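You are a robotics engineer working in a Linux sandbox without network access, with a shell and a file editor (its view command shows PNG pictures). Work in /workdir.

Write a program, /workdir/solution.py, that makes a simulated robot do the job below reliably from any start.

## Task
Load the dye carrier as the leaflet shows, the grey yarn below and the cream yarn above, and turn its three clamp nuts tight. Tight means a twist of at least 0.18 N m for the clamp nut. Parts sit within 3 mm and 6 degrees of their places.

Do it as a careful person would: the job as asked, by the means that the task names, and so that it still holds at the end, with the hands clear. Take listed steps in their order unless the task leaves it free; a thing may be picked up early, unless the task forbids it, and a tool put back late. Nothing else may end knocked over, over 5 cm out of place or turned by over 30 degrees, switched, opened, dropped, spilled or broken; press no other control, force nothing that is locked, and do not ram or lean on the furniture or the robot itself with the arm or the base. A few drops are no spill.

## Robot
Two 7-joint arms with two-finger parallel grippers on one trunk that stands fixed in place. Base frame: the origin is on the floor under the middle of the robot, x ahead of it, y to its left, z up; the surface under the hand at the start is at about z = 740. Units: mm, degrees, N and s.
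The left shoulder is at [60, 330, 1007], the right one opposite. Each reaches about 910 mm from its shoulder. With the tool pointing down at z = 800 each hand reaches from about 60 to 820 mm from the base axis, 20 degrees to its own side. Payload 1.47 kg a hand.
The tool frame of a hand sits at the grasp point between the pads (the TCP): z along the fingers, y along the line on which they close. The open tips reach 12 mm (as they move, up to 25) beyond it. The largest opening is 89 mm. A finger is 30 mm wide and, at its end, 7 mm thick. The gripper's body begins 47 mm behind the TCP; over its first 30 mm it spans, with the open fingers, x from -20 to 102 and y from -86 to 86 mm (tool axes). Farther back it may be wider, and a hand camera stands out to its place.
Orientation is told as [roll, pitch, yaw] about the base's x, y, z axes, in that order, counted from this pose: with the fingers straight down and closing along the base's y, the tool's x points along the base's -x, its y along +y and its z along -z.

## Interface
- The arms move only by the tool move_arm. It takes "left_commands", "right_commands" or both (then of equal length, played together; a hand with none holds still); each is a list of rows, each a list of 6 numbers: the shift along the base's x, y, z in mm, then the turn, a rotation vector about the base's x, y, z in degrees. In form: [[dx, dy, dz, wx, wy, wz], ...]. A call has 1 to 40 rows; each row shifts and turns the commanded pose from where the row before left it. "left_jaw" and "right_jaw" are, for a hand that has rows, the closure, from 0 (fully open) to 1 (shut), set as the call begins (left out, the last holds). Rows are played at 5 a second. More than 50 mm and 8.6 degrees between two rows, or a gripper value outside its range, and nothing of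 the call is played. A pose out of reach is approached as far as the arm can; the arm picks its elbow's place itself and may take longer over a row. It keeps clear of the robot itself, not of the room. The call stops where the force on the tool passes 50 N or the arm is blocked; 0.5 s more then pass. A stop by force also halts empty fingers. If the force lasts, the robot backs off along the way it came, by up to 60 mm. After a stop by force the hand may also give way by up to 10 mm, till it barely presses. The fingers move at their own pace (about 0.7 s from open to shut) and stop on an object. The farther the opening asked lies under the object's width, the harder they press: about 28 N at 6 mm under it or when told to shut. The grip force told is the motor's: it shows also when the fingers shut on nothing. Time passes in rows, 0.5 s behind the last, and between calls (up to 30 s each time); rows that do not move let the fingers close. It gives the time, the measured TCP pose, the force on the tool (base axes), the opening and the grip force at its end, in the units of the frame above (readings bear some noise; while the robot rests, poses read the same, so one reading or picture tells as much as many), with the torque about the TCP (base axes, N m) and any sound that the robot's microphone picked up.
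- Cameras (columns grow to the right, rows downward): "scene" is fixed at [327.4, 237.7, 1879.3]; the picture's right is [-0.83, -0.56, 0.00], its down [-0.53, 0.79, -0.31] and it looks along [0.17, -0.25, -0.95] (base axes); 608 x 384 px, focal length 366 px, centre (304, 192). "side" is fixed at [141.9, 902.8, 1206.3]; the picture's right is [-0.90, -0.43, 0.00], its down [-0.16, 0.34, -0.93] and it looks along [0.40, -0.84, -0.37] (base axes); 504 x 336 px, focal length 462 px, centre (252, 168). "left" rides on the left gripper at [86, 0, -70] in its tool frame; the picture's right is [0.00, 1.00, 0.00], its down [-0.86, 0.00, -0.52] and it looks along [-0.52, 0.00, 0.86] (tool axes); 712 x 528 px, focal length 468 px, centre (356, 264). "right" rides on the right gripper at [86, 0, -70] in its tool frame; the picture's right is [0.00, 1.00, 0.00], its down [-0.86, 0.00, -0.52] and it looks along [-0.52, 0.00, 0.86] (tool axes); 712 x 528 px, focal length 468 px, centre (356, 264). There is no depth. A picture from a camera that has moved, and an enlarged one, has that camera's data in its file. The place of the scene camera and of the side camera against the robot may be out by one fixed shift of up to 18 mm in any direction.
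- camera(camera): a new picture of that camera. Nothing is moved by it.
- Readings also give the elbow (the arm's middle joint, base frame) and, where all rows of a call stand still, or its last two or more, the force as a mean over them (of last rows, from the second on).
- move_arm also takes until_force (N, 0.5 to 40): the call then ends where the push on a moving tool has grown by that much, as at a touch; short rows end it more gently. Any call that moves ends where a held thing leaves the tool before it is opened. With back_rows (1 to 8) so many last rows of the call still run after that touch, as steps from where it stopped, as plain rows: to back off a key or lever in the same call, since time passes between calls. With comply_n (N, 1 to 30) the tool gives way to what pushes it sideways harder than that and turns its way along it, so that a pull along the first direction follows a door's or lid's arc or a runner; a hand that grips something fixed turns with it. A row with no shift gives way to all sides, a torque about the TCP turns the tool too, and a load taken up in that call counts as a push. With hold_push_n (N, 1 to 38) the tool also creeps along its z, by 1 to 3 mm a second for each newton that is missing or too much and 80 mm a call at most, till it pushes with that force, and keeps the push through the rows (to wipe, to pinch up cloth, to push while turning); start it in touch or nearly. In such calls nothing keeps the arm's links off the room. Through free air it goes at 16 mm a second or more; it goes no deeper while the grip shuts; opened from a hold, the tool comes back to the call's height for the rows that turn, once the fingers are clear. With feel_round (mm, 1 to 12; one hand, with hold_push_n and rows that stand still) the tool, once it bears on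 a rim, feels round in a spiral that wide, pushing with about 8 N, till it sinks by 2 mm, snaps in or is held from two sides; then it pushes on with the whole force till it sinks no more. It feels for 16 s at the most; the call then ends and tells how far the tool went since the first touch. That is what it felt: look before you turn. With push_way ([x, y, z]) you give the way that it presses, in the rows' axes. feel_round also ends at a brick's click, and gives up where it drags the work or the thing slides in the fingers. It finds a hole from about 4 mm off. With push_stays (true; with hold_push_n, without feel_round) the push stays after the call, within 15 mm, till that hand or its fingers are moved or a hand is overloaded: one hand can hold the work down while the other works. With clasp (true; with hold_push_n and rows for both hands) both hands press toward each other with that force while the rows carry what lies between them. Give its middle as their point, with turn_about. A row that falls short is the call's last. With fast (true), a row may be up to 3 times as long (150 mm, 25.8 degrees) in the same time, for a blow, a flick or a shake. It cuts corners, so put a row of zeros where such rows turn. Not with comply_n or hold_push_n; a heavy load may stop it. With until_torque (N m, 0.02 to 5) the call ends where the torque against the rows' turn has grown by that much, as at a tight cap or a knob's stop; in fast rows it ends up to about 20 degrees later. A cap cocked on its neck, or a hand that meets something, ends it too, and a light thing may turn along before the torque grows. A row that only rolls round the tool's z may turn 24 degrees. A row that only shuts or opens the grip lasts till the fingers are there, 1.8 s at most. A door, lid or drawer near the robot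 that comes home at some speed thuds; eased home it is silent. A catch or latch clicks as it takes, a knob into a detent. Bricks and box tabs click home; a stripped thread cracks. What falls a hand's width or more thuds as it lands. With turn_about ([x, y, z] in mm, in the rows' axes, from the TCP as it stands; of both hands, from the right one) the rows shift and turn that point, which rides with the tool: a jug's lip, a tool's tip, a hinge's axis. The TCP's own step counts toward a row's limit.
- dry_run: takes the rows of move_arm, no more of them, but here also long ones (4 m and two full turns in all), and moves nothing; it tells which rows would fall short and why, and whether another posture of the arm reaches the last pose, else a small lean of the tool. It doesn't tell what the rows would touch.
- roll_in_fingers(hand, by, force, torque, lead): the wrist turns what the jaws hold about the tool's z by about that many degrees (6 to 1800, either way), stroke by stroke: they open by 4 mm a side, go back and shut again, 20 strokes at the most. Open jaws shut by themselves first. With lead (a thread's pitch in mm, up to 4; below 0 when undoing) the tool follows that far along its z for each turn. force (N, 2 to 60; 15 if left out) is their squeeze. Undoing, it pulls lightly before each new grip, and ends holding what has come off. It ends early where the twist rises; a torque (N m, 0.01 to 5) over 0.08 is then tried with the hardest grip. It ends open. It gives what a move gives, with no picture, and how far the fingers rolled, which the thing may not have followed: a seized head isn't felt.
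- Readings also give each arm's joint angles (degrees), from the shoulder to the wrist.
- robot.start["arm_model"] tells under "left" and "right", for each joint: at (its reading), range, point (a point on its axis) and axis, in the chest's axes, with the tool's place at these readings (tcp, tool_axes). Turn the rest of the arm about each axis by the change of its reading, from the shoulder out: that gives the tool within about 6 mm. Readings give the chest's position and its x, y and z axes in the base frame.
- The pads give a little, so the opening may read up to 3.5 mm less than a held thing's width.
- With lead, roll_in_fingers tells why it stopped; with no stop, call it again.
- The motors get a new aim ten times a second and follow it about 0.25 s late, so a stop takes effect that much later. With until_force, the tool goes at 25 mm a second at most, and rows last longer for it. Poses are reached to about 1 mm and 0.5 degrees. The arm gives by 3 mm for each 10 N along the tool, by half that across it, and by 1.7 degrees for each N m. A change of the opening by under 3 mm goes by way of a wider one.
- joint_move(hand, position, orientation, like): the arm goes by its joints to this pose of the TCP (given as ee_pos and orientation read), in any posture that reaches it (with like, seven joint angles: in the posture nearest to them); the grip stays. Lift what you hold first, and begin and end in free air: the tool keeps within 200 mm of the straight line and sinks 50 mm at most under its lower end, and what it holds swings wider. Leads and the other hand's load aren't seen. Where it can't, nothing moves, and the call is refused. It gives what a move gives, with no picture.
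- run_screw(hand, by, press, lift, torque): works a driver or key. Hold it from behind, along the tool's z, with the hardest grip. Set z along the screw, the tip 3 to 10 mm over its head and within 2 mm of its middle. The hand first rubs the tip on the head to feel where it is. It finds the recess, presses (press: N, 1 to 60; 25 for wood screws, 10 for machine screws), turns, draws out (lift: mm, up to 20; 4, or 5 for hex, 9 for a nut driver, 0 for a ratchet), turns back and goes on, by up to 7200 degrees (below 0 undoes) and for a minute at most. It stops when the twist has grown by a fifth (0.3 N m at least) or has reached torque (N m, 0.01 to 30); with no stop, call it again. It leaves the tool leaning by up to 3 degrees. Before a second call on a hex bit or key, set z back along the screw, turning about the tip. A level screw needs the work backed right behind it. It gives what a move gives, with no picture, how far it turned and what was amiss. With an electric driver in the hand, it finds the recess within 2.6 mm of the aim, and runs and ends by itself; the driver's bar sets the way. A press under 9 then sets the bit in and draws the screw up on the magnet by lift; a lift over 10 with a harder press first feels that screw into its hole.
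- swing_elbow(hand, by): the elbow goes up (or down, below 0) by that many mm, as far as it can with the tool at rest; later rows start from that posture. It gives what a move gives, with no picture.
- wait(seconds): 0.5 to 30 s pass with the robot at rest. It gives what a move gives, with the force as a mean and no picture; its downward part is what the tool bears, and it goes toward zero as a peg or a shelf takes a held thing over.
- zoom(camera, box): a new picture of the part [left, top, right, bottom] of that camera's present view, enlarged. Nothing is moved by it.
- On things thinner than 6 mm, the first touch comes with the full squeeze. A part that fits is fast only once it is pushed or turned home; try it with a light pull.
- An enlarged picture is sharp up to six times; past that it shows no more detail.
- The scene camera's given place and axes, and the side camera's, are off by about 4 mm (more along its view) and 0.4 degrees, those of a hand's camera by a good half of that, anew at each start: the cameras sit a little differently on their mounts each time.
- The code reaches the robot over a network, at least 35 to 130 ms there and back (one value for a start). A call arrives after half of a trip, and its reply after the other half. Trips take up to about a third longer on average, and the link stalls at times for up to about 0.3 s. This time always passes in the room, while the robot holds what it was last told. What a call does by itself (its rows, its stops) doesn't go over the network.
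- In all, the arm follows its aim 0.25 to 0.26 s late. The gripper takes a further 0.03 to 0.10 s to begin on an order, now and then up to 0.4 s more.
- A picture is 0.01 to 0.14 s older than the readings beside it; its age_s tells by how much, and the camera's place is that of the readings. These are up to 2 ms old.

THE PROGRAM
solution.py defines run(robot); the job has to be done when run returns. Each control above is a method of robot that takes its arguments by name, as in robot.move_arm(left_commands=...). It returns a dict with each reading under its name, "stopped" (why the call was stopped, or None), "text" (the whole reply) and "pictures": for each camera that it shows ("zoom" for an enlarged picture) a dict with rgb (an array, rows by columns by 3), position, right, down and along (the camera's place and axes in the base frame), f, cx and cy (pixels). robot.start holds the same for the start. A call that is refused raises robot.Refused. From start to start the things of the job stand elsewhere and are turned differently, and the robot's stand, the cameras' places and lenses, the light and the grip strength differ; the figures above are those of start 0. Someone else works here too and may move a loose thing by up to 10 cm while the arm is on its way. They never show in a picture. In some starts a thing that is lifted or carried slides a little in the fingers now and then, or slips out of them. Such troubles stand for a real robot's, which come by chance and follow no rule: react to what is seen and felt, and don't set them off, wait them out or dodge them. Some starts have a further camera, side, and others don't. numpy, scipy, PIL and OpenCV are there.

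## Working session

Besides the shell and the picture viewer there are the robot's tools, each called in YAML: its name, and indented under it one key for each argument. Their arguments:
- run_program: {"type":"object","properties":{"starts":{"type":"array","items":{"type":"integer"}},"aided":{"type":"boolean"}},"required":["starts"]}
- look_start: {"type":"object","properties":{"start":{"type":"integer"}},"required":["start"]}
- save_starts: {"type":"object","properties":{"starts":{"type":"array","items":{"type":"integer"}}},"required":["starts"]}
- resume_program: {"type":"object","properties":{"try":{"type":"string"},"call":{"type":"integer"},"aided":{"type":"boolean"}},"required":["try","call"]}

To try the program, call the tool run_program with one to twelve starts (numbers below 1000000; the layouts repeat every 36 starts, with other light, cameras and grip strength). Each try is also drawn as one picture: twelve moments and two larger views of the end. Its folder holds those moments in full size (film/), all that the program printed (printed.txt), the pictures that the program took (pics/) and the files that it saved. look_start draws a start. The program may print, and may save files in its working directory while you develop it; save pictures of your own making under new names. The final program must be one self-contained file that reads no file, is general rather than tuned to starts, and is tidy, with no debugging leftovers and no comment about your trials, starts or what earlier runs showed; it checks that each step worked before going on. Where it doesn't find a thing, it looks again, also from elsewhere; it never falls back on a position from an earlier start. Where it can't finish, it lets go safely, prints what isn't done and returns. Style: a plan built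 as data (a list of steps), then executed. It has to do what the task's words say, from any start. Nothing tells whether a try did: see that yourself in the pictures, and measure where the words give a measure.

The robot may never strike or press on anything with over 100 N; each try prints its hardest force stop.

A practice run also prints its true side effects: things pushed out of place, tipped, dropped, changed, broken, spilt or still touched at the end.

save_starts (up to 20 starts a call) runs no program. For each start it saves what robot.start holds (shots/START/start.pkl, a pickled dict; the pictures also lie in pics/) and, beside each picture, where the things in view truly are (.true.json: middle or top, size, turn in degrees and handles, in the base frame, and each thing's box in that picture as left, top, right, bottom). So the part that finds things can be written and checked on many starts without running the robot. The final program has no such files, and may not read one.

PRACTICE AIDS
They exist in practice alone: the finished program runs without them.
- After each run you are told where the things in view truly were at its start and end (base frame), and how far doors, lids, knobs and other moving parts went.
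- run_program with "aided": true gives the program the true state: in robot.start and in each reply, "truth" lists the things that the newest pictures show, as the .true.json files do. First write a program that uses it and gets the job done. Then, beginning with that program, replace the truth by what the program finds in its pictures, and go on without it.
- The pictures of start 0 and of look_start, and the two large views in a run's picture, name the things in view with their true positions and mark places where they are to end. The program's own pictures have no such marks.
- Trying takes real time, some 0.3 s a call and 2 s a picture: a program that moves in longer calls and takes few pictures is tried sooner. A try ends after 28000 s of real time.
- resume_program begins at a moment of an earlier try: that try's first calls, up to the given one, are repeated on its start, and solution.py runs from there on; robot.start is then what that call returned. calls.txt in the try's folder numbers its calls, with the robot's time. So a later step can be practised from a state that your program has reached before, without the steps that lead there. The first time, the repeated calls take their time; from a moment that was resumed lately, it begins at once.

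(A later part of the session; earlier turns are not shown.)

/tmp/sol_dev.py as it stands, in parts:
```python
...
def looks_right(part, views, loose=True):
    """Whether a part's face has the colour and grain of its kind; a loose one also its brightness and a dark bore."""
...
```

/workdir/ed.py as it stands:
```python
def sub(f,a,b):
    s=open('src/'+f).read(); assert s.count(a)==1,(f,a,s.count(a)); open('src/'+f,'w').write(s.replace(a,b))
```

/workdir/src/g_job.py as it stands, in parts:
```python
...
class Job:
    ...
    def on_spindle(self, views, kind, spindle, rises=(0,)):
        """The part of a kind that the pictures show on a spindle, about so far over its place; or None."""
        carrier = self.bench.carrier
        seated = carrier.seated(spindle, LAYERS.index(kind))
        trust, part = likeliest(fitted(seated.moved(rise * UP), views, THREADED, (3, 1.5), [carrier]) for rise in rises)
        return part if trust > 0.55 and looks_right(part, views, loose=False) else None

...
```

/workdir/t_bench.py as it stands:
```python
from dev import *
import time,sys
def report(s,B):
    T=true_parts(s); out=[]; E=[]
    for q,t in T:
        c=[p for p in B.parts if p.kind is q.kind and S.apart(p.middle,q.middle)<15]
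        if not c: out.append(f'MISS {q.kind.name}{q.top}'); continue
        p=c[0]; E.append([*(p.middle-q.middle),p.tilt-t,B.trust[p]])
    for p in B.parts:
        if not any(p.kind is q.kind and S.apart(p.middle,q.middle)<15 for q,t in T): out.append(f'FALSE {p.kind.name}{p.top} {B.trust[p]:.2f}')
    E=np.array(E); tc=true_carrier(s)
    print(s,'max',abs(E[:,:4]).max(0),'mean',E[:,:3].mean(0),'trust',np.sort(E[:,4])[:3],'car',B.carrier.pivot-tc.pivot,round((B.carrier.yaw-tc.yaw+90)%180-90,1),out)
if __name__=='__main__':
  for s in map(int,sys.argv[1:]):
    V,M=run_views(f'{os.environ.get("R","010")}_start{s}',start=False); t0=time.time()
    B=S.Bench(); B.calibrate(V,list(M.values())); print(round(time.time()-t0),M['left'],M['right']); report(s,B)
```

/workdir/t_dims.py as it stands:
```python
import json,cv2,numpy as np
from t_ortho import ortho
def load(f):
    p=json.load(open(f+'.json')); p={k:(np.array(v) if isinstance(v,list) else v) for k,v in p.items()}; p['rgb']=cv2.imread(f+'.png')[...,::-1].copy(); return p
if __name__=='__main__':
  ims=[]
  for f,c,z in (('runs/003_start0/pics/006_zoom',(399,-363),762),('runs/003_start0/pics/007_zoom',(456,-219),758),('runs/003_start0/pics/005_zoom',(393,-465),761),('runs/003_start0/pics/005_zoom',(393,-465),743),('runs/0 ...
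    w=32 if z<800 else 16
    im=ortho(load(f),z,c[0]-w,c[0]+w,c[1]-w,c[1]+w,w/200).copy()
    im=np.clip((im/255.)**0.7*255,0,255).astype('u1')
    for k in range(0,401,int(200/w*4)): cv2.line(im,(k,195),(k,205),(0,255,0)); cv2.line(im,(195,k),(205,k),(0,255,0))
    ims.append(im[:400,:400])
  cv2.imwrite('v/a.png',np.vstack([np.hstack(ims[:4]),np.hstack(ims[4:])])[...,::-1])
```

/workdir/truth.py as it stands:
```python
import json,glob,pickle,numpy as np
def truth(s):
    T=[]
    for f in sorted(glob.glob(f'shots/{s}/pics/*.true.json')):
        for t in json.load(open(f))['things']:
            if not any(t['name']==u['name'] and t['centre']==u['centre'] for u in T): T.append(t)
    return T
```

```bash
cd /workdir && cat src/e_hand.py
```

```text
# ---------------------------------------------------------------- one arm

OPENING = 88.8          # of the open gripper
STRETCH = (250, 641)    # least and most distance of the wrist from the shoulder
TWIST = 150.0           # most that the last joint is turned either way
SLACK = 14.0            # how much wider than a part the fingers open
GIVE = 0.15             # how far the arm gives for each newton across the tool
ALOFT = TABLE + 172     # the hand and its load travel above this


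class Pose(NamedTuple):
    """The TCP and the tool's axes as columns."""
    tcp: np.ndarray
    axes: np.ndarray

    @property
    def up(self):
        return -self.axes[:, 2]

    @property
    def facing(self):
        """Heading of the side that carries the camera."""
        x = upright_to(self.up).T @ self.axes[:, 0]
        return np.degrees(np.arctan2(x[1], x[0]))

    @property
    def exit(self):
        """The steepest way up that keeps the fingers as far from a part between them as they are."""
        return unit(UP - self.axes[2, 1] * self.axes[:, 1])

    def raised(self, by):
        return self.shifted(by * self.exit)

    def shifted(self, shift):
        return Pose(self.tcp + shift, self.axes)

    def carry(self, part):
        """A part given in the tool frame, in the base frame."""
        return replace(part, top=self.tcp + self.axes @ part.top, axis=self.axes @ part.axis)

    def inside(self, part):
        """A part given in the base frame, in the tool frame."""
        return replace(part, top=(part.top - self.tcp) @ self.axes, axis=part.axis @ self.axes)


def posed(tcp, facing, up=UP):
    x = upright_to(up) @ heading(facing)
    return Pose(np.array(tcp, float), np.column_stack([x, cross(x, up), -up]))


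def looking(target, facing, lean, distance):
    """The pose whose camera has a target in the middle of its picture; `lean` raises the camera's side."""
    axes = posed(target, facing, turn(lean * heading(facing - 90)) @ UP).axes
    return Pose(target - axes @ (LENS + distance * LENS_AXES[2]), axes)


def holding(held, part, facing):
    """The pose that brings a part in the fingers to the place of `part`."""
    y = unit(cross(held.axis, [1, 0, 0]))
    axes = upright_to(part.axis) @ turn([0, 0, facing]) @ np.array([cross(y, held.axis), y, held.axis])
    return Pose(part.top - axes @ held.top, axes)


def gripper_balls(gap):
    """The gripper as balls (x, y, z, radius) in the tool frame."""
    half, tip = gap / 2, tip_reach(gap)
    side = [(x, half + 3.5, tip - back, 3.5) for x in (-11.5, -4, 4, 11.5) for back in (3.5, 12, 24, 36)]
    side += [(0, half + 7, tip - 17, 7), (0, half + 7, tip - 30, 7), (-5, half + 9, tip - 46, 11), (5, half + 9, tip - 46, 11),
             (0, half + 27, tip - 60, 11), (0, half + 39, tip - 75, 11), (0, 14, -68, 22), (0, 29, -68, 24),
             (0, 21, -105, 34), (0, 12, -145, 44), (-42, 12, -99, 24)]
    side += [(x, y, -53, 8) for x in (-14, 14) for y in (5, 16, 27)]
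    middle = [(0, 0, -68, 22), (93, 0, -78, 23), (60, 0, -108, 10), (0, 0, -200, 46), (0, 0, -250, 50)]
    return np.vstack([side, np.multiply(side, [1, -1, 1, 1]), middle])


def wrapped(degrees):
    return (degrees + 180) % 360 - 180


class Hand:
    """One arm with its gripper and camera."""

    def __init__(self, robot, side, bench):
        self.robot, self.side, self.bench = robot, side, bench
        self.sign = 1 if side == 'left' else -1
        self.shoulder = np.array([60.0, 330.0 * self.sign, 1007.0])
        self.rest = posed((440, 500 if side == 'left' else -370, 1060), -20 * self.sign)
        self.other_arm = Box(np.array([270, -620 if side == 'left' else 750, 1280]), np.eye(3), np.array([290, 340, 250]))
        self.mount, self.tint = np.zeros(6), np.zeros(2)
        self.held = None        # what it holds, in the tool frame
        self.reply = robot.start
        self.aim = self.pose    # the commanded pose

    def read(self, name):
        return np.array(self.reply[f'{self.side}_{name}'], float)

    @property
    def pose(self):
        orientation = Rotation.from_euler('xyz', self.read('orientation'), degrees=True).as_matrix()
        return Pose(self.read('ee_pos'), orientation * [-1, 1, -1])

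    @property
    def gap(self):
        return float(self.read('finger_gap'))

    @property
    def load(self):
        """What it holds, in the base frame."""
        return self.pose.carry(self.held) if self.held else None

    # where it can go

    def azimuth(self, point):
        return np.degrees(np.arctan2(point[1] - self.shoulder[1], point[0] - self.shoulder[0]))

    def wrist(self, pose):
        joint = pose.tcp + 247 * pose.up
        out = joint - self.shoulder
        return joint - 76 * unit(out - (out @ pose.up) * pose.up)

    def stretch(self, pose):
        return np.linalg.norm(self.wrist(pose) - self.shoulder)

    def twist(self, pose):
        """About how far a pose turns the last joint."""
        return wrapped(pose.facing - self.azimuth(pose.tcp + 247 * pose.up))

    def reaches(self, pose):
        return STRETCH[0] < self.stretch(pose) < STRETCH[1] and abs(self.twist(pose)) < TWIST

    def balls(self, poses, gap):
        """Centres and radii of balls that cover the gripper and the wrist at each pose."""
        local = gripper_balls(gap)
        centres = np.array([pose.tcp + local[:, :3] @ pose.axes.T for pose in poses])
        wrists = np.array([self.wrist(pose) for pose in poses])[:, None]
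        forearms = wrists + 65 * self.sign * unit(np.cross(UP, wrists - self.shoulder))
        return np.hstack([centres, wrists, forearms]), np.r_[local[:, 3], 55, 50]

    def clearance(self, poses, gap, without=None):
        """For each pose, the least room between the arm and the things on the table."""
        centres, radii = self.balls(poses, gap)
        middle = centres.mean((0, 1))
        reach = np.linalg.norm(centres - middle, axis=-1).max() + 90
        near = [solid for solid in self.bench.solids(without) if solid.distance(middle) < reach] + [self.other_arm]
        return np.min([(solid.distance(centres) - radii).min(1) for solid in near], axis=0)

    def floor_lift(self, poses, width, margin=0.0):
        """For each pose, how far the fingers must stay above it to close on a width without scraping the floor."""
        balls = [self.balls(poses, gap) for gap in (width, width + SLACK)]
        low = [(radii + 0.8 + self.bench.floor(centres, radii + margin) - centres[..., 2]).max(1) for centres, radii in balls]
        return np.maximum(np.max(low, axis=0), 0)

    def drawn_in(self, pose, by=0.0):
        """A pose brought level toward the shoulder, by at least so much and till it is within reach."""
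        inward = -heading(self.azimuth(pose.tcp))
        pose = pose.shifted(by * inward)
        return pose.shifted(1.1 * max(self.stretch(pose) - STRETCH[1] + 2, 0) * inward)

    def aloft(self, pose, higher=0.0, nearer=0.0):
        """A pose raised till fingers and load are over the spindles."""
        lowest = pose.tcp[2] - 29
        if self.held:
            part = pose.carry(self.held)
            lowest = min(lowest, part.foot[2] - part.kind.radius * np.sin(np.radians(part.tilt)))
        return self.drawn_in(pose.shifted((max(ALOFT - lowest, 0) + higher) * UP), nearer)

    def line(self, a, b, step):
        """Poses, a row apart, from a to b; the hand turns the way that keeps its last joint off its ends."""
        twist = self.twist(a)
        joint = self.sign * self.read('joint angles')[6]
        if abs(twist) > TWIST and abs(joint) > 100:
            twist = joint + wrapped(twist - joint)
        swing = wrapped(b.facing - a.facing)
        expected = self.twist(b) - twist + self.azimuth(b.tcp) - self.azimuth(a.tcp)
        swing += 360 * round((expected - swing) / 360)
        count = max(np.linalg.norm(b.tcp - a.tcp) / step, (abs(swing) + angle_between(a.up, b.up)) / 7.5, 1)
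        return [posed(a.tcp + t * (b.tcp - a.tcp), a.facing + t * swing, unit(a.up + t * (b.up - a.up)))
                for t in np.linspace(0, 1, int(np.ceil(count)) + 1)[1:]]

    def route(self, goal):
        """Poses that go up, across with room to spare, and down to a goal."""
        options = []
        for higher, nearer in product((0, 50, 110), (0, 50, 110)):
            a, b = self.aloft(self.aim), self.aloft(goal)
            a2, b2 = self.aloft(self.aim, higher, nearer), self.aloft(goal, higher, nearer)
            across = [self.aloft(pose) for pose in self.line(a, a2, 40) + self.line(a2, b2, 40) + self.line(b2, b, 40)]
            room = self.clearance([a] + across, max(self.gap, 70))
            path = self.line(self.aim, a, 25) + [a] + across + [b] + self.line(b, goal, 25) + [goal]
            options.append((room.min() - min(room[0] - 1, room[-1] - 1, 15), path))
            if options[-1][0] > 0:
                break
        shortfall, path = max(options, key=lambda option: option[0])
        if shortfall < -12:
            raise Trouble(f'the {self.side} hand has no free way')
        return path

    # what it does

    def play(self, poses, gap=None, **options):
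        """Move through the poses, one a row. Returns why the move was stopped, or None."""
        if gap is not None:
            options[f'{self.side}_jaw'] = float(np.clip(1 - gap / OPENING, 0, 1))
        for first in range(0, len(poses), 40):
            rows, aim = [], self.aim
            for pose in poses[first:first + 40]:
                row = np.round(np.r_[pose.tcp - aim.tcp, turn_between(aim.axes, pose.axes)], 1)
                aim = Pose(aim.tcp + row[:3], turn(row[3:]) @ aim.axes)
                rows.append(row.tolist())
            self.reply = self.robot.move_arm(**{f'{self.side}_commands': rows}, **options)
            self.aim = self.pose if self.reply['stopped'] else aim
            if self.reply['stopped']:
                return self.reply['stopped']
        return None

    def move(self, poses, gap=None, **options):
        """Move through free air."""
        if stopped := self.play(poses, gap, **options):
            raise Trouble(f'the {self.side} hand was stopped: {stopped}')

    def travel(self, goal, gap=None):
        """Go to a pose by way of the free air over the table; near the wall in stages, watching the elbow."""
        for again in (False, True):
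            if again or self.elbow_has_drifted():
                self.raise_elbow()
            path = self.route(goal)
            while path:
                count = max(next((i for i, pose in enumerate(path) if pose.tcp[1] < self.bench.wall + 360), len(path)), 4)
                self.move(path[:count], gap)
                path = path[count:]
                if path and self.aloft(self.aim).tcp[2] < self.aim.tcp[2] + 1 and self.elbow_has_drifted():
                    self.raise_elbow()
            if np.linalg.norm(self.pose.tcp - goal.tcp) < 12:
                return
            self.aim = self.pose
        raise Trouble(f'the {self.side} hand did not get to its place')

    def elbow_has_drifted(self):
        """Whether the elbow stands well aside of the upright plane through shoulder and wrist."""
        elbow = self.read('elbow')
        outward = self.sign * (elbow - self.shoulder) @ heading(self.azimuth(self.wrist(self.aim)) + 90)
        return not -90 < outward < (20 if elbow[1] < self.bench.wall + 260 else 40)

    def raise_elbow(self):
        """Bring the elbow back over the arm."""
        self.rise()
        j = self.read('joint angles')
        upright = [wrapped(j[0] + j[2]), j[1], 0, j[3], 0, j[5], j[6]]
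        try:
            self.reply = self.robot.joint_move(hand=self.side, position=self.read('ee_pos').tolist(),
                                               orientation=self.read('orientation').tolist(), like=upright)
        except self.robot.Refused:
            self.reply = self.robot.swing_elbow(hand=self.side, by=300)
        self.aim = self.pose

    def rise(self, least=0.0):
        """Go straight up into the free air, giving way to a spindle that the load may be on."""
        height = max(self.aloft(self.aim).tcp[2] - self.aim.tcp[2], least)
        if height > 1:
            self.move(self.line(self.aim, self.aim.shifted(height * UP), 8 if self.held else 20),
                      **({'comply_n': 4} if self.held else {}))
            self.aim = self.pose

    def feel_to(self, goal, force, **options):
        """Go straight to a pose close by; True if something is met on the way."""
        stopped = self.play(self.line(self.aim, goal, 5), until_force=force, **options)
        if stopped or options:
            self.aim = self.pose
        self.check_grip()
        return bool(stopped)

    def feel_round(self, width):
        """Feel for the spindle's tip with the bore of the load, press the load down on it and ease off sideways."""
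        self.play([self.aim] * 3, hold_push_n=6, feel_round=width, push_way=[0, 0, -1])
        self.aim = self.pose
        self.move([self.aim.shifted(GIVE * self.read('ft_force') * [1, 1, 0])])
        self.check_grip()

    def has_load(self):
        return self.held is not None and -5 < self.gap - 2 * self.held.kind.radius < 3

    def check_grip(self):
        if self.held and not self.has_load():
            raise Trouble(f'the {self.held.kind.name} has left the fingers')

    def twist_on(self, point):
        """The torque with which the hand turns clockwise about the vertical through a point."""
        return self.read('torque')[2] + cross(self.pose.tcp - point, self.read('ft_force'))[2] / 1000

    def grip(self, gap):
        self.play([self.aim], gap)

    def take(self, held):
        """Close the fingers on a part that is at a given place between them, and squeeze it if it is there."""
        self.grip(2 * held.kind.radius - 8)
        self.held = held
        if not self.has_load():
            self.held = None
            raise Trouble(f'the fingers did not close on the {held.kind.name}')
        self.grip(0)

    def let_go(self):
        self.grip(2 * self.held.kind.radius + SLACK)
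        self.held = None
        self.rise(25)

    def settle(self, target, within=0.5):
        """Correct what is left between the measured pose and a target close by."""
        for _ in range(4):
            shift, rotation = target.tcp - self.pose.tcp, turn_between(self.pose.axes, target.axes)
            if np.linalg.norm(shift) < within and np.linalg.norm(rotation) < 0.5:
                return
            if np.linalg.norm(shift) > 12 or np.linalg.norm(rotation) > 6:
                raise Trouble(f'the {self.side} hand did not get to its place')
            if shift @ self.read('ft_force') < -4 * np.linalg.norm(shift):
                raise Trouble(f'something is in the way of the {self.side} hand')
            self.move([Pose(self.aim.tcp + 0.9 * shift, turn(0.9 * rotation) @ self.aim.axes)] * 2)

    def look(self):
        picture = self.robot.camera(camera=self.side)['pictures'][self.side]
        return View(picture, self.mount, self.tint, self.gap, self.load)
```

```bash
cd /workdir && cat src/b_view.py src/c_fit.py src/d_find.py
```

```text
# ---------------------------------------------------------------- pictures

LENS = np.array([85.6, 0.0, -70.0])     # a hand camera's nominal place and axes in the tool frame
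LENS_AXES = np.array([[0, 1, 0], [-0.8565, 0, -0.5162], [-0.5162, 0, 0.8565]])


class View:
    """A hand camera's picture. `mount` is the camera's true shift and turn, in its own axes, `tint` its colour cast."""

    def __init__(self, picture, mount, tint, gap, held=None):
        self.light = np.log(picture['rgb'].astype(np.float32) + 12)
        self.size = np.array(self.light.shape[1::-1])
        self.f, self.centre = picture['f'], np.array([picture['cx'], picture['cy']]) - 0.5
        self.given_lens = np.array(picture['position'], float)
        self.given_axes = np.array([picture['right'], picture['down'], picture['along']], float)
        self.mount, self.tint, self.gap, self.held = mount, tint, gap, held
        self.refresh()

    def table_tint(self):
        """Red over green and red over blue of the grey that fills most of a picture from high up."""
        tints = self.light[:330:4, ::4, :1] - self.light[:330:4, ::4, 1:]
        return np.median(np.vstack([tints[abs(tints[..., 1] - 0.15) < 0.25], [[0.03, 0.15]]]), axis=0)

    def refresh(self):
        """Work out the camera's place, and what the fingers cover, from the mount."""
        self.lens = self.given_lens + self.mount[:3] @ self.given_axes
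        self.axes = turn(self.mount[3:]).T @ self.given_axes
        matrix = np.vstack([self.f * self.axes[:2] + self.centre[:, None] * self.axes[2], self.axes[2]])
        self.matrix = np.column_stack([matrix, -matrix @ self.lens])
        self.tool_axes = self.given_axes.T @ LENS_AXES
        self.tcp = self.given_lens - self.tool_axes @ LENS
        self.free = np.zeros(self.light.shape[:2], np.uint8)
        self.free[4:-4, 4:-4] = 2
        for side, (thick, end) in product((-1, 1), ((10, 1.5), (18, -12), (34, -30))):
            corners = np.array(list(product((-17, 17), side * (self.gap / 2 + np.array([-0.7, thick])),
                                            (-55, tip_reach(self.gap) + end))))
            hull = cv2.convexHull(np.int32(self.project(self.tcp + corners @ self.tool_axes.T)))
            self.free -= cv2.fillConvexPoly(np.zeros_like(self.free), hull, 1) * (self.free == 2)

    def from_tool(self):
        """The same picture, with places told in the tool frame."""
        view = copy(self)
        view.given_lens, view.given_axes, view.held = LENS, LENS_AXES, None
        view.refresh()
        return view

    def project(self, points):
        return cv2.perspectiveTransform(points.reshape(-1, 1, 3), self.matrix).reshape(*points.shape[:-1], 2)

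    def at_height(self, pixels, z):
        """Where the lines of sight through pixels meet a height."""
        way = (pixels - self.centre) / self.f @ self.axes[:2] + self.axes[2]
        return self.lens + way * ((z - self.lens[2]) / np.minimum(way[..., 2:], -0.5))

    def ground(self, z, step):
        """A level grid over the part of the table that is in view and not too aslant."""
        corners = self.at_height(np.array(list(product((0, 1), (0, 1)))) * self.size, z)[:, :2]
        reach = 1.1 * (self.lens[2] - z)
        low = np.max([corners.min(0), self.lens[:2] - reach, REGION[::2]], axis=0)
        high = np.maximum(np.min([corners.max(0), self.lens[:2] + reach, REGION[1::2]], axis=0), low + 70)
        return grid((low[0], high[0], low[1], high[1]), step, z)

    def shows(self, points):
        """Which points are in the picture, and not behind the fingers or what they hold."""
        pixel = np.clip(self.project(points), 0, self.size - 1).astype(int)
        between = abs((points - self.tcp) @ self.tool_axes[:, 1]) < self.gap / 2 - 1.5
        seen = (self.free[pixel[..., 1], pixel[..., 0]] + between > 1) & ((points - self.lens) @ self.axes[2] > 20)
        for drum in self.held.drums() if self.held else ():
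            seen &= ~drum._replace(radius=drum.radius + 3).hides(points, self.lens)
        return seen

    def sample(self, points):
        """Log colours at a two-dimensional array of points."""
        return cv2.remap(self.light, np.float32(self.project(points)), None, cv2.INTER_LINEAR,
                         borderMode=cv2.BORDER_REPLICATE)


# ---------------------------------------------------------------- fitting outlines to pictures

LYING = (6, 6, 4, 12, 12, 12)           # how far a fit may shift (mm) and turn (degrees) a thing
LEVEL = (6, 6, 4, 1e-3, 1e-3, 1e-3)
TILTED = (6, 6, 0.3, 4, 4, 4)
STANDING = (8, 8, 1e-3, 1e-3, 1e-3, 4)
STILL = (1.5, 1.5, 0.1, 1, 1, 1)
THREADED = (0.7, 0.7, 4, 0.5, 0.5, 0.5)
GRIPPED = (0.7, 0.4, 0.7, 0.4, 1, 0.4)  # these two in the tool frame
SLIDING = (4, 0.7, 3, 0.7, 6, 1)
MOUNT = (2.5, 2.5, 2.5, 0.25, 0.25, 0.25)


class Edges:
    """The edges that one picture shows across the visible outline of a body, within `span` of it."""

    def __init__(self, view, body, others, span):
        lens = view.lens
        points, tangents = body.outline(lens)
        seen = view.shows(points) & ~body.hides(points, lens)
        for other in others:
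            if seen.any() and (isinstance(other, Carrier) or apart(other.pivot, body.pivot) < 220):
                seen &= ~other.hides(points, lens)
        self.view, self.points, tangents = view, points[seen], tangents[seen]
        self.count = len(self.points)
        if self.count < 12:
            return
        self.normals = unit(np.cross(tangents, self.points - lens))
        self.pixel = np.median((self.points - lens) @ view.axes[2]) / view.f
        self.tolerance = max(0.5, body.grain) + 0.6 * self.pixel
        blur = max(body.grain, 0.8 * self.pixel)
        step = min(0.4 * self.pixel, 0.25)
        self.offsets = np.arange(-round((span + blur) / step), round((span + blur) / step) + 1) * step
        across = self.points[:, None] + self.offsets[:, None] * self.normals[:, None]
        profile = sum(view.sample(across + t * tangents[:, None]) for t in (-0.7, 0, 0.7)) / 3
        contrast = np.linalg.norm(gaussian_filter1d(profile, blur / step, axis=1, order=1), axis=-1) * 2 * blur / step
        peak = (contrast > np.roll(contrast, 1, 1)) & (contrast >= np.roll(contrast, -1, 1))
        peak[:, [0, -1]] = False
        self.strength = peak * contrast ** 2 / (contrast ** 2 + 0.09 ** 2)

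    def pull(self, expected, spread):
        """For each point, the offset of the edge near an expected one, and how sure that is."""
        weight = self.strength * np.exp(-0.5 * ((self.offsets - expected[:, None]) / spread) ** 2)
        total = weight.sum(1) + 1e-9
        return weight @ self.offsets / total, total / (total + 0.25)

    def lever(self, pivot):
        """How a shift and a turn about a pivot move the outline across itself."""
        return np.hstack([self.normals, np.radians(np.cross(self.points - pivot, self.normals))])

    @property
    def support(self):
        """For each point, how plainly an edge lies on it."""
        return self.strength[:, abs(self.offsets) < self.tolerance].max(1)


def fit(bodies, views, slacks, spans=(5, 2.5, 1.5), others=(), mounts=()):
    """Move bodies till their outlines lie on the edges in the pictures; `mounts` are corrected in place with them."""
    stiffness = 1 / np.concatenate(list(slacks) + [MOUNT] * len(mounts)) ** 2
    state = np.concatenate([np.zeros(6 * len(bodies))] + list(mounts))
    placed = list(bodies)
    for span in spans:
        terms = []
        for (i, body), view in product(enumerate(placed), views):
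            edges = Edges(view, body, [b for b in [*placed, *others] if b is not body], span)
            if edges.count >= 12:
                lever = np.zeros((edges.count, len(state)))
                lever[:, 6 * i:6 * i + 6] = edges.lever(body.pivot)
                for j, mount in enumerate(mounts, len(bodies)):
                    if mount is view.mount:
                        lever[:, 6 * j:6 * j + 6] = -edges.lever(view.lens) @ np.kron(np.eye(2), view.given_axes.T)
                terms.append((edges, lever))
        change = np.zeros(len(state))
        for spread in np.geomspace(0.55 * span, 0.25 * span, 6):
            normal, push = np.diag(stiffness), -stiffness * state
            for edges, lever in terms:
                offset, sure = edges.pull(lever @ change, max(spread, 0.6 * edges.pixel))
                weighted = lever.T * sure / (0.3 + edges.pixel + 0.5 * spread) ** 2
                normal, push = normal + weighted @ lever, push + weighted @ offset
            change = np.linalg.solve(normal, push)
        state += change
        placed = [body.moved(*state[6 * i:6 * i + 6].reshape(2, 3)) for i, body in enumerate(bodies)]
        for j, mount in enumerate(mounts, len(bodies)):
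            mount[:] = state[6 * j:6 * j + 6]
        for view in views if mounts else ():
            view.refresh()
    return placed


def support(body, views, others=()):
    """The share of a body's visible outline that lies on edges, in each picture that shows enough of it."""
    found = (Edges(view, body, others, 1.5) for view in views)
    return [edges.support.mean() for edges in found if edges.count >= 40]


class Fitted(NamedTuple):
    trust: float
    body: Body


def fitted(body, views, slack, spans, others=()):
    """One body fitted to pictures, and how well they bear it out."""
    body, = fit([body], views, [slack], spans, others)
    return Fitted(np.mean(support(body, views, others) or 0), body)


def likeliest(fits):
    return max(fits, key=lambda found: found.trust)


# ---------------------------------------------------------------- finding things

def edge_field(view, points):
    """Edges of the picture laid on a grid: doubled gradient directions, of length near 1 where an edge is plain."""
    light = cv2.GaussianBlur(view.sample(points), (0, 0), 0.7)
    x, y = cv2.Sobel(light, -1, 0, 1, scale=1 / 8), cv2.Sobel(light, -1, 1, 0, scale=1 / 8)
    xx, yy, xy = (cv2.transform(a * b, np.ones((1, 3))) for a, b in ((x, x), (y, y), (x, y)))
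    seen = cv2.resize(np.uint8(view.shows(points[::3, ::3])), points.shape[1::-1], interpolation=cv2.INTER_NEAREST)
    return cv2.erode(seen, np.ones((5, 5))) / (xx + yy + 0.027 ** 2) * (xx - yy + 2j * xy)


def match(edges, pattern):
    """Correlation of an edge field with a pattern of doubled normals."""
    pattern = pattern / abs(pattern).sum()
    return sum(cv2.filter2D(np.float32(take(edges)), -1, np.float32(take(pattern)), borderType=cv2.BORDER_CONSTANT)
               for take in (np.real, np.imag))


def pattern_grid(reach, step):
    n = np.arange(-int(reach / step) - 3, int(reach / step) + 4) * step
    return n[:, None] + 1j * n[None, :]


def face_look(view, part):
    """Redness, yellowness, brightness and roughness of a part's top face, and the darkness of its bore."""
    k = part.kind
    circle = RING @ upright_to(part.axis).T
    face, bore, around = (view.sample(part.top + np.linspace(*radii, 12)[:, None, None] * circle)
                          for radii in ((k.eye + 2, k.radius - 2), (0, 5), (k.radius + 14, k.radius + 24)))
    colour = np.median(face, (0, 1))
    rough = np.median(abs(np.diff(face.mean(-1), axis=0)).mean(0))
    return (*(colour[0] - colour[1:] - view.tint), colour.mean() - np.median(around.mean(-1)), rough,
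            colour.mean() - np.percentile(bore.mean(-1), 25))


def looks_right(part, views, loose=True):
    """Whether a part's face has the colour and grain of its kind; a loose one also its brightness and a dark bore."""
    looks = [face_look(view, part) for view in views if view.shows(part.top)]
    if not looks:
        return False
    *look, bore = np.median(looks, axis=0)
    red, yellow, bright, rough = (low <= value <= high for value, (low, high) in zip(look, part.kind.look))
    return red and yellow and rough and (not loose or bright and bore > 0.15)


def sightings(view, step=1.5):
    """Parts that one picture suggests: two concentric circles of a kind's size on a face of its look."""
    found = []
    for kinds in ((SPACER, SEAT, NUT), (GREY, CREAM)):
        points = view.ground(TABLE + MAT / 2 + np.mean([kind.height for kind in kinds]), step)
        edges, rings = edge_field(view, points), {}
        for radius in {r for kind in kinds for r in (kind.eye, kind.radius)}:
            z = pattern_grid(radius, step)
            rings[radius] = match(edges, np.exp(-0.45 * (abs(z) - radius) ** 2 + 2j * np.angle(z)))
        for kind in kinds:
            score = rings[kind.eye] + rings[kind.radius]
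            peaks = (score == cv2.dilate(score, np.ones((17, 17)))) & (rings[kind.eye] > 0.45) & (score > 0.85)
            for point, value in zip(points[peaks], score[peaks]):
                part = Part(kind, view.at_height(view.project(point), TABLE + MAT / 2 + kind.height))
                if looks_right(part, [view]):
                    found.append((value, part))
    return found


def find_plate(views, last=None, step=2.5):
    """The carrier, from the rectangle of its base; it keeps the loads and the way round that it last had."""
    points = grid((300, 850, -350, 450), step, TABLE + PLATE[2] - 1)
    fields = [edge_field(view, points) for view in views]
    edges = sum(fields) / (sum(view.shows(points) for view in views) + 0.5)
    z, guesses = pattern_grid(np.hypot(*PLATE[:2]), step), []
    for yaw in range(0, 180, 3):
        local = z * np.exp(-1j * np.radians(yaw))
        x, y = abs(local.real) - PLATE[0], abs(local.imag) - PLATE[1]
        pattern = np.exp(-x ** 2 / 12) * (y < -3) * 2 - np.exp(-y ** 2 / 12) * (x < -3)
        score = match(edges, pattern * np.exp(2j * np.radians(yaw)))
        at = np.unravel_index(score.argmax(), score.shape)
        guess = Carrier(points[at] - (PLATE[2] - 1) * UP, yaw)
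        if last:
            guess = Carrier(guess.pivot, last.yaw + (yaw - last.yaw + 90) % 180 - 90, last.loads)
        guesses.append((score[at], guess))
    fits = [fit([guess], views, [STANDING], (8, 4, 2))[0] for _, guess in sorted(guesses, key=lambda g: -g[0])[:6]]
    return max(fits, key=lambda carrier: sum(support(carrier, views)))


def table_picture(views, points):
    """The colours that most pictures show at the points of a grid, without the cameras' tints."""
    seen = np.array([view.shows(points) for view in views])
    layers = np.array([view.sample(points) + np.float32([0, *view.tint]) for view in views])
    layers = np.sort(np.where(seen[..., None], layers, np.inf), axis=0)
    picture = np.take_along_axis(layers, (seen.sum(0) // 2)[None, ..., None], 0)[0]
    return np.where(np.isinf(picture), np.median(picture[seen.any(0)]), picture)


def find_mats(views, step=2.5):
    """The blue mats, as boxes."""
    points = grid(REGION, step, TABLE + MAT)
    picture = table_picture(views, points)
    blue = cv2.morphologyEx(np.uint8(picture[..., 2] - picture[..., 0] > 0.12), cv2.MORPH_OPEN, np.ones((7, 7)))
    count, labels = cv2.connectedComponents(blue)
    mats = []
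    for cells in (points[labels == label] for label in range(1, count)):
        if len(cells) * step ** 2 > 150 ** 2:
            middle, size, yaw = cv2.minAreaRect(np.float32(cells[:, :2]))
            mats.append(Box(np.r_[middle, TABLE], turn([0, 0, yaw]), np.r_[np.add(size, step) / 2, MAT]))
    return mats


def find_leaflet(views, step=2.5):
    """The leaflet as a box that leans back, from the bright lower edge of its face."""
    points = grid((600, *REGION[1:]), step, TABLE)
    light = table_picture(views, points).mean(-1)
    rise = np.clip(np.roll(light, -2, 0) - np.roll(light, 2, 0), -0.2, 0.6)
    rise[[0, 1, -2, -1]] = 0
    z, guesses = pattern_grid(LEAFLET[0], step), []
    for yaw in range(-30, 31):
        local = z * np.exp(-1j * np.radians(yaw))
        score = match(rise, np.exp(-local.real ** 2 / 8) * (abs(local.imag) < LEAFLET[0]))
        guesses.append((score.max(), yaw, points[np.unravel_index(score.argmax(), score.shape)]))
    score, yaw, edge = max(guesses, key=lambda guess: guess[0])
    axes = turn([0, 0, yaw]) @ turn([0, LEAFLET[2], 0])
    half = np.array([100, LEAFLET[0] + 10, LEAFLET[1] / 2])
    return [Box(edge + axes @ (half * [1, 0, 1]), axes, half)] if score > 0.2 else []


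def gathered(views, carrier):
    """The sightings of several pictures put together; where kinds compete for a place, the two likeliest."""
    groups = []
    for score, part in sorted(((score, part) for view in views for score, part in sightings(view)
                               if not carrier.hides(part.top, view.lens)), key=lambda found: -found[0]):
        group = next((g for g in groups if g[0][1].kind is part.kind and apart(g[0][1].top, part.top) < 24), None)
        if group is None:
            groups.append(group := [])
        group.append(((score - 0.8) ** 2, part))
    guesses = []
    for group in sorted(groups, key=lambda g: -sum(weight for weight, _ in g)):
        weights, parts = zip(*group)
        part = Part(parts[0].kind, np.average([p.top for p in parts], axis=0, weights=weights))
        rivals = [weight for weight, other in guesses if apart(other.top, part.top) < 38]
        if len(rivals) < 2 and sum(weights) > 0.25 * max(rivals, default=0):
            guesses.append((sum(weights), part))
    return guesses


def showing(part, views, others):
    return [view for view in views if view.shows(part.top + np.array([[9, 0, 0], [-9, 0, 0], [0, 9, 0], [0, -9, 0]])).all()
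            and not any(other.hides(part.top, view.lens) for other in others)]


class Bench:
    """What is known to be on the table."""

    def __init__(self):
        self.carrier, self.mats, self.leaflet = None, [], []
        self.wall = -530.0  # the arms stay on this side of it; only things seen beyond it move it out
        self.trust = {}     # for each loose part, how well the last pictures of it bore it out
        self.tried = []     # place and facing of each grasp so far

    @property
    def parts(self):
        return list(self.trust)

    def loose(self, kind, least=0.5):
        return [part for part, trust in self.trust.items() if part.kind is kind and trust >= least]

    def solids(self, without=None):
        """All that stands on the table, and the wall that may run along its right end."""
        things = [part for part in self.trust if part is not without]
        solids = self.leaflet + [Box(np.array([0, self.wall - 500, 0]), np.eye(3), np.array([3000, 500, 3000]))]
        if self.carrier:
            things.append(self.carrier)
            solids.append(Box(self.carrier.pivot, self.carrier.axes, np.array(PLATE)))
        return solids + [drum for thing in things for drum in thing.drums()]

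    def floor(self, points, radius=0.0):
        """Height of the table top, or of a mat, under points or within a radius of them."""
        level = points * [1, 1, 0] + TABLE * UP
        return TABLE + MAT * np.any([level[..., 2] < 0] + [mat.distance(level) < radius for mat in self.mats], axis=0)

    def missing(self, kind):
        """How many parts of a kind are not on the carrier yet."""
        return sum(load <= LAYERS.index(kind) for load in self.carrier.loads)

    def others(self, part):
        return [self.carrier] + [other for other in self.trust if apart(other.top, part.top) > 32]

    def resting(self, part, lens):
        """A part slid along the line of sight till its lowest point is on the likeliest floor."""
        downhill = -unit(UP - part.axis[2] * part.axis)
        lowest = part.foot + max(part.kind.radius, part.kind.flange) * downhill
        floor = min((TABLE, TABLE + MAT), key=lambda z: abs(z - lowest[2]) + 5 * (z != self.floor(lowest)))
        sight = part.top - lens
        return part.moved(sight * (floor - lowest[2]) / sight[2])

    def examine(self, guess, views):
        """The part that best fits the pictures near a guess. It is taken to lie flat, or as it lay, unless they tell otherwise."""
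        others, lens = self.others(guess), np.mean([view.lens for view in views], axis=0)
        level = fitted(Part(guess.kind, guess.top), views, LEVEL, (4, 2), others).body
        best = fitted(self.resting(level, lens), views, STANDING, (2, 1.5), others)
        if guess.tilt:
            best = likeliest([best, fitted(guess, views, TILTED, (3, 1.5), others)])
        off_mat = unit((TABLE - self.floor(level.top + (guess.kind.radius + 9) * RING)) @ RING)
        if best.trust > (0.84 if np.linalg.norm(off_mat) > 0.5 else 0.73):
            return best
        axes = [guess.axis] + [turn(18 * heading(a)) @ UP for a in range(0, 360, 60)]
        free = likeliest(fitted(replace(guess, axis=axis), views, LYING, (4, 2), others) for axis in axes).body
        free = fitted(self.resting(fitted(free, views, LYING, (2,), others).body, lens), views, TILTED, (2, 1.5), others)
        margin = 0.04 if off_mat @ unit(free.body.axis * [1, 1, 0]) > 0.7 else 0.15
        return free if free.body.tilt > 7 and free.trust > best.trust + margin else best

    def confirm(self, part, views):
        """A known part as close pictures show it, or None if it is not there."""
        trust, found = self.examine(part, views)
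        self.trust.pop(part, None)
        if min(support(found, views, self.others(found)), default=0) < 0.45 or not looks_right(found, views, loose=False):
            return None
        self.put(found, max(trust, 0.6))
        return found

    def put(self, part, trust):
        others = self.others(part)
        self.trust = {other: t for other, t in self.trust.items() if other in others} | {part: trust}

    def calibrate(self, views, mounts):
        """Find the carrier and the fixtures, and correct the cameras' mounts so that all pictures agree."""
        self.carrier, self.trust = find_plate(views), {}
        guesses, plain = gathered(views, self.carrier), []
        for weight, part in guesses:
            if weight > 0.6 and all(apart(part.top, other.top) > 38 for other in plain):
                plain.append(part)
        self.carrier, *_ = fit([self.carrier] + plain, views, [STANDING] + [LYING] * len(plain), (9, 7, 5, 3), (), mounts)
        self.mats = find_mats(views)
        self.update(views, guesses)
        slacks = [STANDING] + [TILTED if part.tilt else STANDING for part in self.parts]
        self.carrier, *parts = fit([self.carrier] + self.parts, views, slacks, (2.5, 1.5, 1.5), (), mounts)
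        self.trust = dict(zip(parts, self.trust.values()))
        self.leaflet = find_leaflet(views)

    def update(self, views, guesses=None):
        """Check the known parts against new pictures and add those that have turned up."""
        for part in self.parts:
            if shown := showing(part, views, self.others(part)):
                self.trust[part] = fitted(part, shown, STILL, (2.5,), self.others(part)).trust or self.trust[part]
        for _, guess in guesses or gathered(views, self.carrier):
            rival = max([self.trust[part] for part in self.trust if part not in self.others(guess)], default=0)
            if rival < 0.7 and (shown := showing(guess, views, self.others(guess))):
                trust, part = self.examine(guess, shown)
                if trust > max(0.58, rival) and looks_right(part, shown):
                    self.put(part, trust)
        for kind in LAYERS:
            for part in sorted(self.loose(kind, 0), key=lambda p: -self.trust[p])[self.missing(kind):]:
                del self.trust[part]
        self.wall = min([self.wall] + [part.top[1] - 95 for part in self.parts if self.trust[part] > 0.65])
```

```bash
cd /workdir && cat x_log.py dev.py t_plan2.py lg tr; ls runs | tail -30; ls
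```

```text
# ---- development log
import pickle as _pk, functools as _ft, time as _tm
np.set_printoptions(precision=2, suppress=True, linewidth=200)
_LOG = open('log.txt', 'w', buffering=1); _N = [0]; _T = [0]; _LOOKS = []; _JOB = []
def _say(*a): print(f'{_N[0]:4d} {_T[0]:6.1f}', *a, file=_LOG)
def _fmt(x):
    if isinstance(x, Part): return f'{x.kind.name[:5]}{x.top}{x.axis if x.tilt else ""}'
    if isinstance(x, Carrier): return f'car{x.pivot}{x.yaw:.2f}'
    if isinstance(x, Grasp): return f'G({x.cost:.1f} {x.hand.side} {_fmt(x.part)} lean {angle_between(x.held.axis, -UP):.0f} f{x.facing})'
    if isinstance(x, Hand): return x.side
    if isinstance(x, Kind): return x.name
    if isinstance(x, Pose): return f'P{x.tcp}f{x.facing:.0f}'
    if isinstance(x, (View, Job, Bench)): return ''
    if isinstance(x, (list, tuple)): return '(' + ' '.join(map(_fmt, x)) + ')'
    if isinstance(x, (float, np.floating)): return f'{x:.2f}'
    return str(x)
class _Robot:
    def __init__(s, r): s.r = r; s.start = r.start; s.Refused = r.Refused
    def __getattr__(s, name):
        def call(**k):
            _N[0] += 1
            try: o = getattr(s.r, name)(**k)
            except s.r.Refused as e: _say('REFUSED', name, e); raise
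            _T[0] = o.get('time_s', _T[0])
            h = 'left' if 'left_commands' in k else 'right'
            if name == 'move_arm' and (o['stopped'] or 'until_force' in k or 'until_torque' in k or 'hold_push_n' in k or len(k[h + '_commands']) == 1):
                _say('   mv', h[0], len(k[h + '_commands']), [x for x in k if 'comm' not in x], np.array(o[h + '_ee_pos']), 'F', np.array(o[h + '_ft_force']), 'T', np.array(o[h + '_torque']), 'yaw', o[h + '_orientation'][2], 'gap', o[h + '_finger_gap'], o[h + '_gripper_force'], (o['stopped'] or '').split('): ')[-1][:60], *[l.split('tool ')[-1] for l in o['text'].split('\n') if 'first touch' in l])
            if o.get('right_elbow') is not None and name != 'camera' and o['right_elbow'][1] < -375: _say('   ELBOW', np.array(o['right_elbow']), np.array(o['right_ee_pos']), np.array(o['right_joint angles']))
            for l in o['text'].split('\n'):
                if 'sound' in l or 'heard' in l or 'microph' in l: _say('   SOUND', l[:150])
            if name not in ('move_arm', 'camera'): _say('   ', name, o.get('stopped'))
            return o
        return call
def _wrap(owner, name, before=True, after=None):
    f = getattr(owner, name) if owner else globals()[name]
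    @_ft.wraps(f)
    def g(*a, **k):
        if before: _say(name, *map(_fmt, a))
        try: o = f(*a, **k)
        except Trouble as e:
            if not hasattr(e, 'said'): e.said = 1; _say('TROUBLE', name, e)
            raise
        if after: after(o, *a)
        return o
    if owner: setattr(owner, name, g)
    else: globals()[name] = g
_S = [None]; _support = support
def support(*a, **k):
    _S[0] = _support(*a, **k); return _S[0]
def _look(v, h):
    _LOOKS.append((_N[0], h.side, h.mount.copy(), h.gap, (h.held.kind.name, h.held.top, h.held.axis) if h.held else None, (h.bench.carrier.pivot, h.bench.carrier.yaw, list(h.bench.carrier.loads)) if h.bench.carrier else None))
    _pk.dump(_LOOKS, open('looks.pkl', 'wb'))
_wrap(Hand, 'look', False, _look)
_wrap(Hand, 'settle', False, lambda o, h, p, *a: _say('   settled', h.pose.tcp - p.tcp, turn_between(p.axes, h.pose.axes)))
_wrap(Bench, 'confirm', False, lambda o, b, p, v: _say('   confirm', _fmt(o), b.trust.get(o, 0) and round(b.trust[o], 2), np.array(_S[0])))
_wrap(Bench, 'calibrate', False, lambda o, b, v, m: _say('   calibrated', m, _fmt(b.carrier), len(b.parts), len(b.mats), len(b.leaflet), b.wall, np.array(list(b.trust.values()))))
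_wrap(Job, 'check_load', False, lambda o, j, h: _say('   held', _fmt(h.held), np.array(_support(h.held, [o.from_tool()]))))
_wrap(Job, 'check_carrier', False, lambda o, j, *v: _say('   ', _fmt(j.bench.carrier), np.array(_S[0])))
_wrap(Job, 'is_seated', False, lambda o, *a: _say('   seated', o, np.array(_S[0])))
_wrap(Job, 'on_spindle', False, lambda o, *a: _say('   on_spindle', _fmt(o)))
_wrap(Job, 'pull_tight', True, lambda o, *a: _say('   tight', o))
_wrap(Job, 'stroke', False, lambda o, j, h, s: _say('   stroke', _fmt(o), h.aim.tcp))
for _n in ('pick', 'put_down', 'bring_over', 'slide_down', 'start_nut', 'put_aside', 'spindle_views', 'withdraw', 'load', 'tighten', 'search', 'recover', 'find_carrier', 'survey', 'fetch'):
    if hasattr(Job, _n): _wrap(Job, _n, _n != 'fetch')
PLAN = [s._replace(skill=getattr(Job, s.skill.__name__)) for s in PLAN]; LEAVE = LEAVE._replace(skill=Job.withdraw)
_run = run
def run(robot):
    _run(_Robot(robot))
    _say('END', round(_tm.process_time()))
import glob,pickle,json,numpy as np
from truth import truth
import sys,types
def lib():
    m=types.ModuleType('sol'); sys.modules['sol']=m
    src=''.join(open(f).read() for f in sorted(glob.glob('/workdir/src/*.py')))
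    open('/tmp/sol_dev.py','w').write(src)
    exec(compile(src,'/tmp/sol_dev.py','exec'),m.__dict__); return m
S=lib()
np.set_printoptions(precision=2,suppress=True,linewidth=170)
KIND={k.name:k for k in S.LAYERS}
def start_views(s):
    d=pickle.load(open(f'shots/{s}/start.pkl','rb'))
    return [S.View(d['pictures'][h],np.zeros(6),np.array([.03,.15]),88.8) for h in('left','right')]
def true_parts(s):
    return [(S.Part(KIND[t['name']],np.array(t['centre'])+[0,0,KIND[t['name']].height/2]),t['tilt']) for t in truth(s) if t['name'] in KIND]
import cv2,os
from t_dims import load
def run_views(run,mounts=None,start=True):
    mounts=mounts or {'left':np.zeros(6),'right':np.zeros(6)}
    V=[]
    for f in sorted(glob.glob(f'runs/{run}/pics/*.png')):
        h=f[:-4].split('_')[-1]
        if h in mounts and (start or '/000_' not in f):
            v=S.View(load(f[:-4]),mounts[h],None,88.8); v.name=os.path.basename(f)[:-4]; v.hand=h; V.append(v)
            if len(V)==14 and not start: break
    for h in mounts:
        t=np.median([v.table_tint() for v in V if v.hand==h],axis=0)
        for v in V:
            if v.hand==h: v.tint=t
    return V,mounts
def rgb_of(v): return np.clip(np.exp(v.light)-12,0,255).astype('u1')
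def draw(v,bodies,z=2,crop=None,gain=1.3):
    im=cv2.resize(np.clip(rgb_of(v)*gain,0,255).astype('u1'),None,fx=z,fy=z,interpolation=cv2.INTER_CUBIC)
    for b in bodies:
        e=S.Edges(v,b,[o for o in bodies if o is not b],1.5)
        if e.count<12: continue
        for p,s in zip(v.project(e.points),e.support):
            cv2.circle(im,tuple(int(round(x*16)) for x in (p+.5)*z-.5),14,(int(255*(1-s)),int(255*s),0),-1,cv2.LINE_AA,4)
    if crop is not None:
        c=(v.project(crop[0])*z).astype(int); w=crop[1]
        im=cv2.copyMakeBorder(im,2000,2000,2000,2000,cv2.BORDER_CONSTANT); c=np.clip(c,-1500,3000)+2000
        im=im[c[1]-w:c[1]+w,c[0]-w:c[0]+w].copy()
    return im
def sheet(ims,cols,out='v/a.png'):
    ims=list(ims); ims+= [np.zeros_like(ims[0])]*(-len(ims)%cols)
    cv2.imwrite(out,np.vstack([np.hstack(ims[i:i+cols]) for i in range(0,len(ims),cols)])[...,::-1])
def true_carrier(s):
    t=[t for t in truth(s) if t['name']=='dye carrier'][0]
    return S.Carrier(np.array(t['centre'][:2]+[740.]),t['yaw'])
import functools
@functools.lru_cache(None)
def looks(run):
    fs=sorted((f for f in glob.glob(f'runs/{run}/pics/*.png') if '/000_' not in f and ('left' in f or 'right' in f)),key=lambda f:int(os.path.basename(f).split('_')[0]))
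    L=pickle.load(open(f'runs/{run}/looks.pkl','rb'))
    return {n:(f[:-4],mount,gap,held,car) for f,(n,side,mount,gap,held,car) in zip(fs,L)}
import functools
@functools.lru_cache(None)
def tints(run):
    return {v.hand:v.tint for v in run_views(run,start=False)[0]}
def look(run,n):
    f,mount,gap,held,car=looks(run)[n]
    v=S.View(load(f),mount,tints(run)[f.split('_')[-1]],gap); v.heldpart=S.Part(KIND[held[0]],held[1],held[2]) if held else None
    v.car=S.Carrier(car[0],car[1],car[2]) if car else None
    return v
from t_bench import *
def surveyed(run):
    V,M=run_views(run,start=False); B=S.Bench(); B.calibrate(V,list(M.values()))
    s=int(run.split('start')[1])
    d=pickle.load(open(f'shots/{s%36}/start.pkl','rb'))
    return s,B,[S.Hand(types.SimpleNamespace(start=d),h,B) for h in('left','right')]
if __name__=='__main__':
  for run in sys.argv[1:]:
    s,B,H=surveyed(run); report(s,B); out=[]
    for layer,kind in enumerate(S.LAYERS):
        for sp in range(3):
            g=S.direct_grasp(H,B.loose(kind),list(range(sp,3))); pre=''
            lean=lambda g:round(S.angle_between(g.held.axis,-S.UP))
            if not g:
                r=S.relay(H,B.loose(kind),sp)
                if not r: out.append('FAIL'); B.carrier.loads[sp]+=1; continue
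                del B.trust[r[0].part]; B.trust[r[1]]=.9; pre=f'{r[0].hand.side[0]}{lean(r[0])}>'
                g=S.direct_grasp(H,[r[1]],[sp])
            pose=S.holding(g.held,g.part,g.facing)
            room=S.grasp_room(g.hand,g.part,[pose])[0]; lift=np.linalg.norm(S.in_fingers(kind,lean(g)).top-g.held.top)
            near=[m for m in (3,7) if g.hand.floor_lift([pose],2*kind.radius,m)[0]>2]
            out.append(f'{pre}{g.hand.side[0]}{lean(g)}'+(f'!{room:.0f}' if room<5 else '')+(f'^{lift:.0f}' if lift>1 else '')+(f'm{near[0]}' if near else '')); del B.trust[g.part]; B.carrier.loads[sp]+=1
    print('   ',[tuple((m.half[:2]*2).round().tolist()) for m in B.mats],' '.join(out),flush=True)
#!/bin/sh
# lg RUN [sed range]: compact log
sed -n "${2:-1,\$}p" runs/$1/log.txt | sed 's/  */ /g;s/\[ /[/g;s/ \]/]/g' | cut -c1-${W:-230}
#!/bin/sh
# tr RUN pattern before after [nth]
n=$(grep -n "$2" runs/$1/log.txt | sed -n ${5:-1}p | cut -d: -f1); ./lg $1 "$((n-$3)),$((n+$4))" | sed "s/\['until_force'\]/uf/;s/the force on the tool changed.*/STOP/" | grep -v "_jaw"
018_start3
018_start5
018_start6
018_start7
018_start8
018_start9
019_start11
019_start13
019_start15
019_start16
019_start17
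019_start18
019_start19
019_start20
019_start21
019_start5
019_start7
019_start9
020_start22
020_start23
020_start25
020_start26
020_start27
020_start28
020_start29
020_start30
020_start31
020_start32
020_start34
020_start35
__pycache__
base0.py
build.sh
dev.py
ed.py
lg
mont.py
pics
runs
shots
sol_014.py
solution.py
src
src_014
src_018
start0
t_35.py
t_bench.py
t_conf.py
t_det.py
t_dims.py
t_fit.py
t_fuse.py
t_grip.py
t_held.py
t_ik.py
t_ik2.py
t_ik3.py
t_leaf.py
t_look.py
t_mat.py
t_mat2.py
t_miss.py
t_neg.py
t_ortho.py
t_plan.py
t_plan2.py
t_seat.py
t_shape.py
t_shape2.py
t_tint.py
tr
truth.py
undef.py
v
x_grip.py
x_log.py
x_survey.py
```

```bash
cd /workdir && python3 - <<'E'
from ed import sub
sub('g_job.py','trust > 0.55 and looks_right(part, views, loose=False)','trust > 0.5 and looks_right(part, views, loose=False)')
E
export OMP_NUM_THREADS=1; (python3 t_plan2.py 020_start35 020_start26 020_start22 > /tmp/a.txt 2>&1 &  python3 t_plan2.py 020_start34 020_start31 020_start30 > /tmp/b.txt 2>&1; wait); cat /tmp/a.txt /tmp/b.txt
```

```text
35 max [0.72 0.83 0.6  1.1 ] mean [0.16 0.23 0.26] trust [0.71 0.75 0.79] car [-0.17  0.6  -0.  ] 0.0 []
    [(202.0, 292.0), (242.0, 283.0)] r32 r0 l0 l8 l0 l0 r40 r0 r40 r0 l16 l0 r0 r8 l0
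26 max [0.85 0.87 0.71 0.6 ] mean [-0.45  0.46  0.32] trust [0.75 0.78 0.81] car [-0.48  0.14 -0.  ] 0.5 []
    [(292.0, 202.0), (283.0, 243.0)] r0 r32 l40 l8 l0 r0 r0 l0 r8 l0 l0 l0 r0 r0 l0
22 max [1.41 0.71 0.5  0.  ] mean [-0.82  0.2   0.3 ] trust [0.72 0.74 0.75] car [-0.48  0.42 -0.  ] 0.2 []
    [(200.0, 290.0), (240.0, 280.0)] r0 r32 l0 l0 l0 l16 l0 r8 r24 l0 l0 l0 r0 r0 l8
34 max [1.11 1.01 0.5  0.2 ] mean [0.41 0.14 0.29] trust [0.69 0.73 0.77] car [ 0.49 -0.31 -0.  ] 0.4 []
    [(240.0, 280.0), (292.0, 203.0)] r0 l0 l0 r0 l8 l0 r0 r8 r16 r0 l0 l0 l0 r0 l0
31 max [1.38 1.11 0.5  0.5 ] mean [-0.6   0.72  0.27] trust [0.74 0.76 0.78] car [-0.53  0.74 -0.  ] -0.1 []
    [(283.0, 243.0), (292.0, 202.0)] r0 r0 l0 r0 l0 l0 r8 r0 l0 r0 l0 l0 r8 r0 r16
30 max [1.09 1.17 0.5  0.1 ] mean [-0.59  0.52  0.26] trust [0.74 0.75 0.79] car [-0.58 -0.09 -0.  ] -0.5 []
    [(283.0, 242.0), (202.0, 290.0)] r0 r0 r0 r8 l0 l0 l24 r0 r0 r0 r0 l0 r0 l0 r0
```

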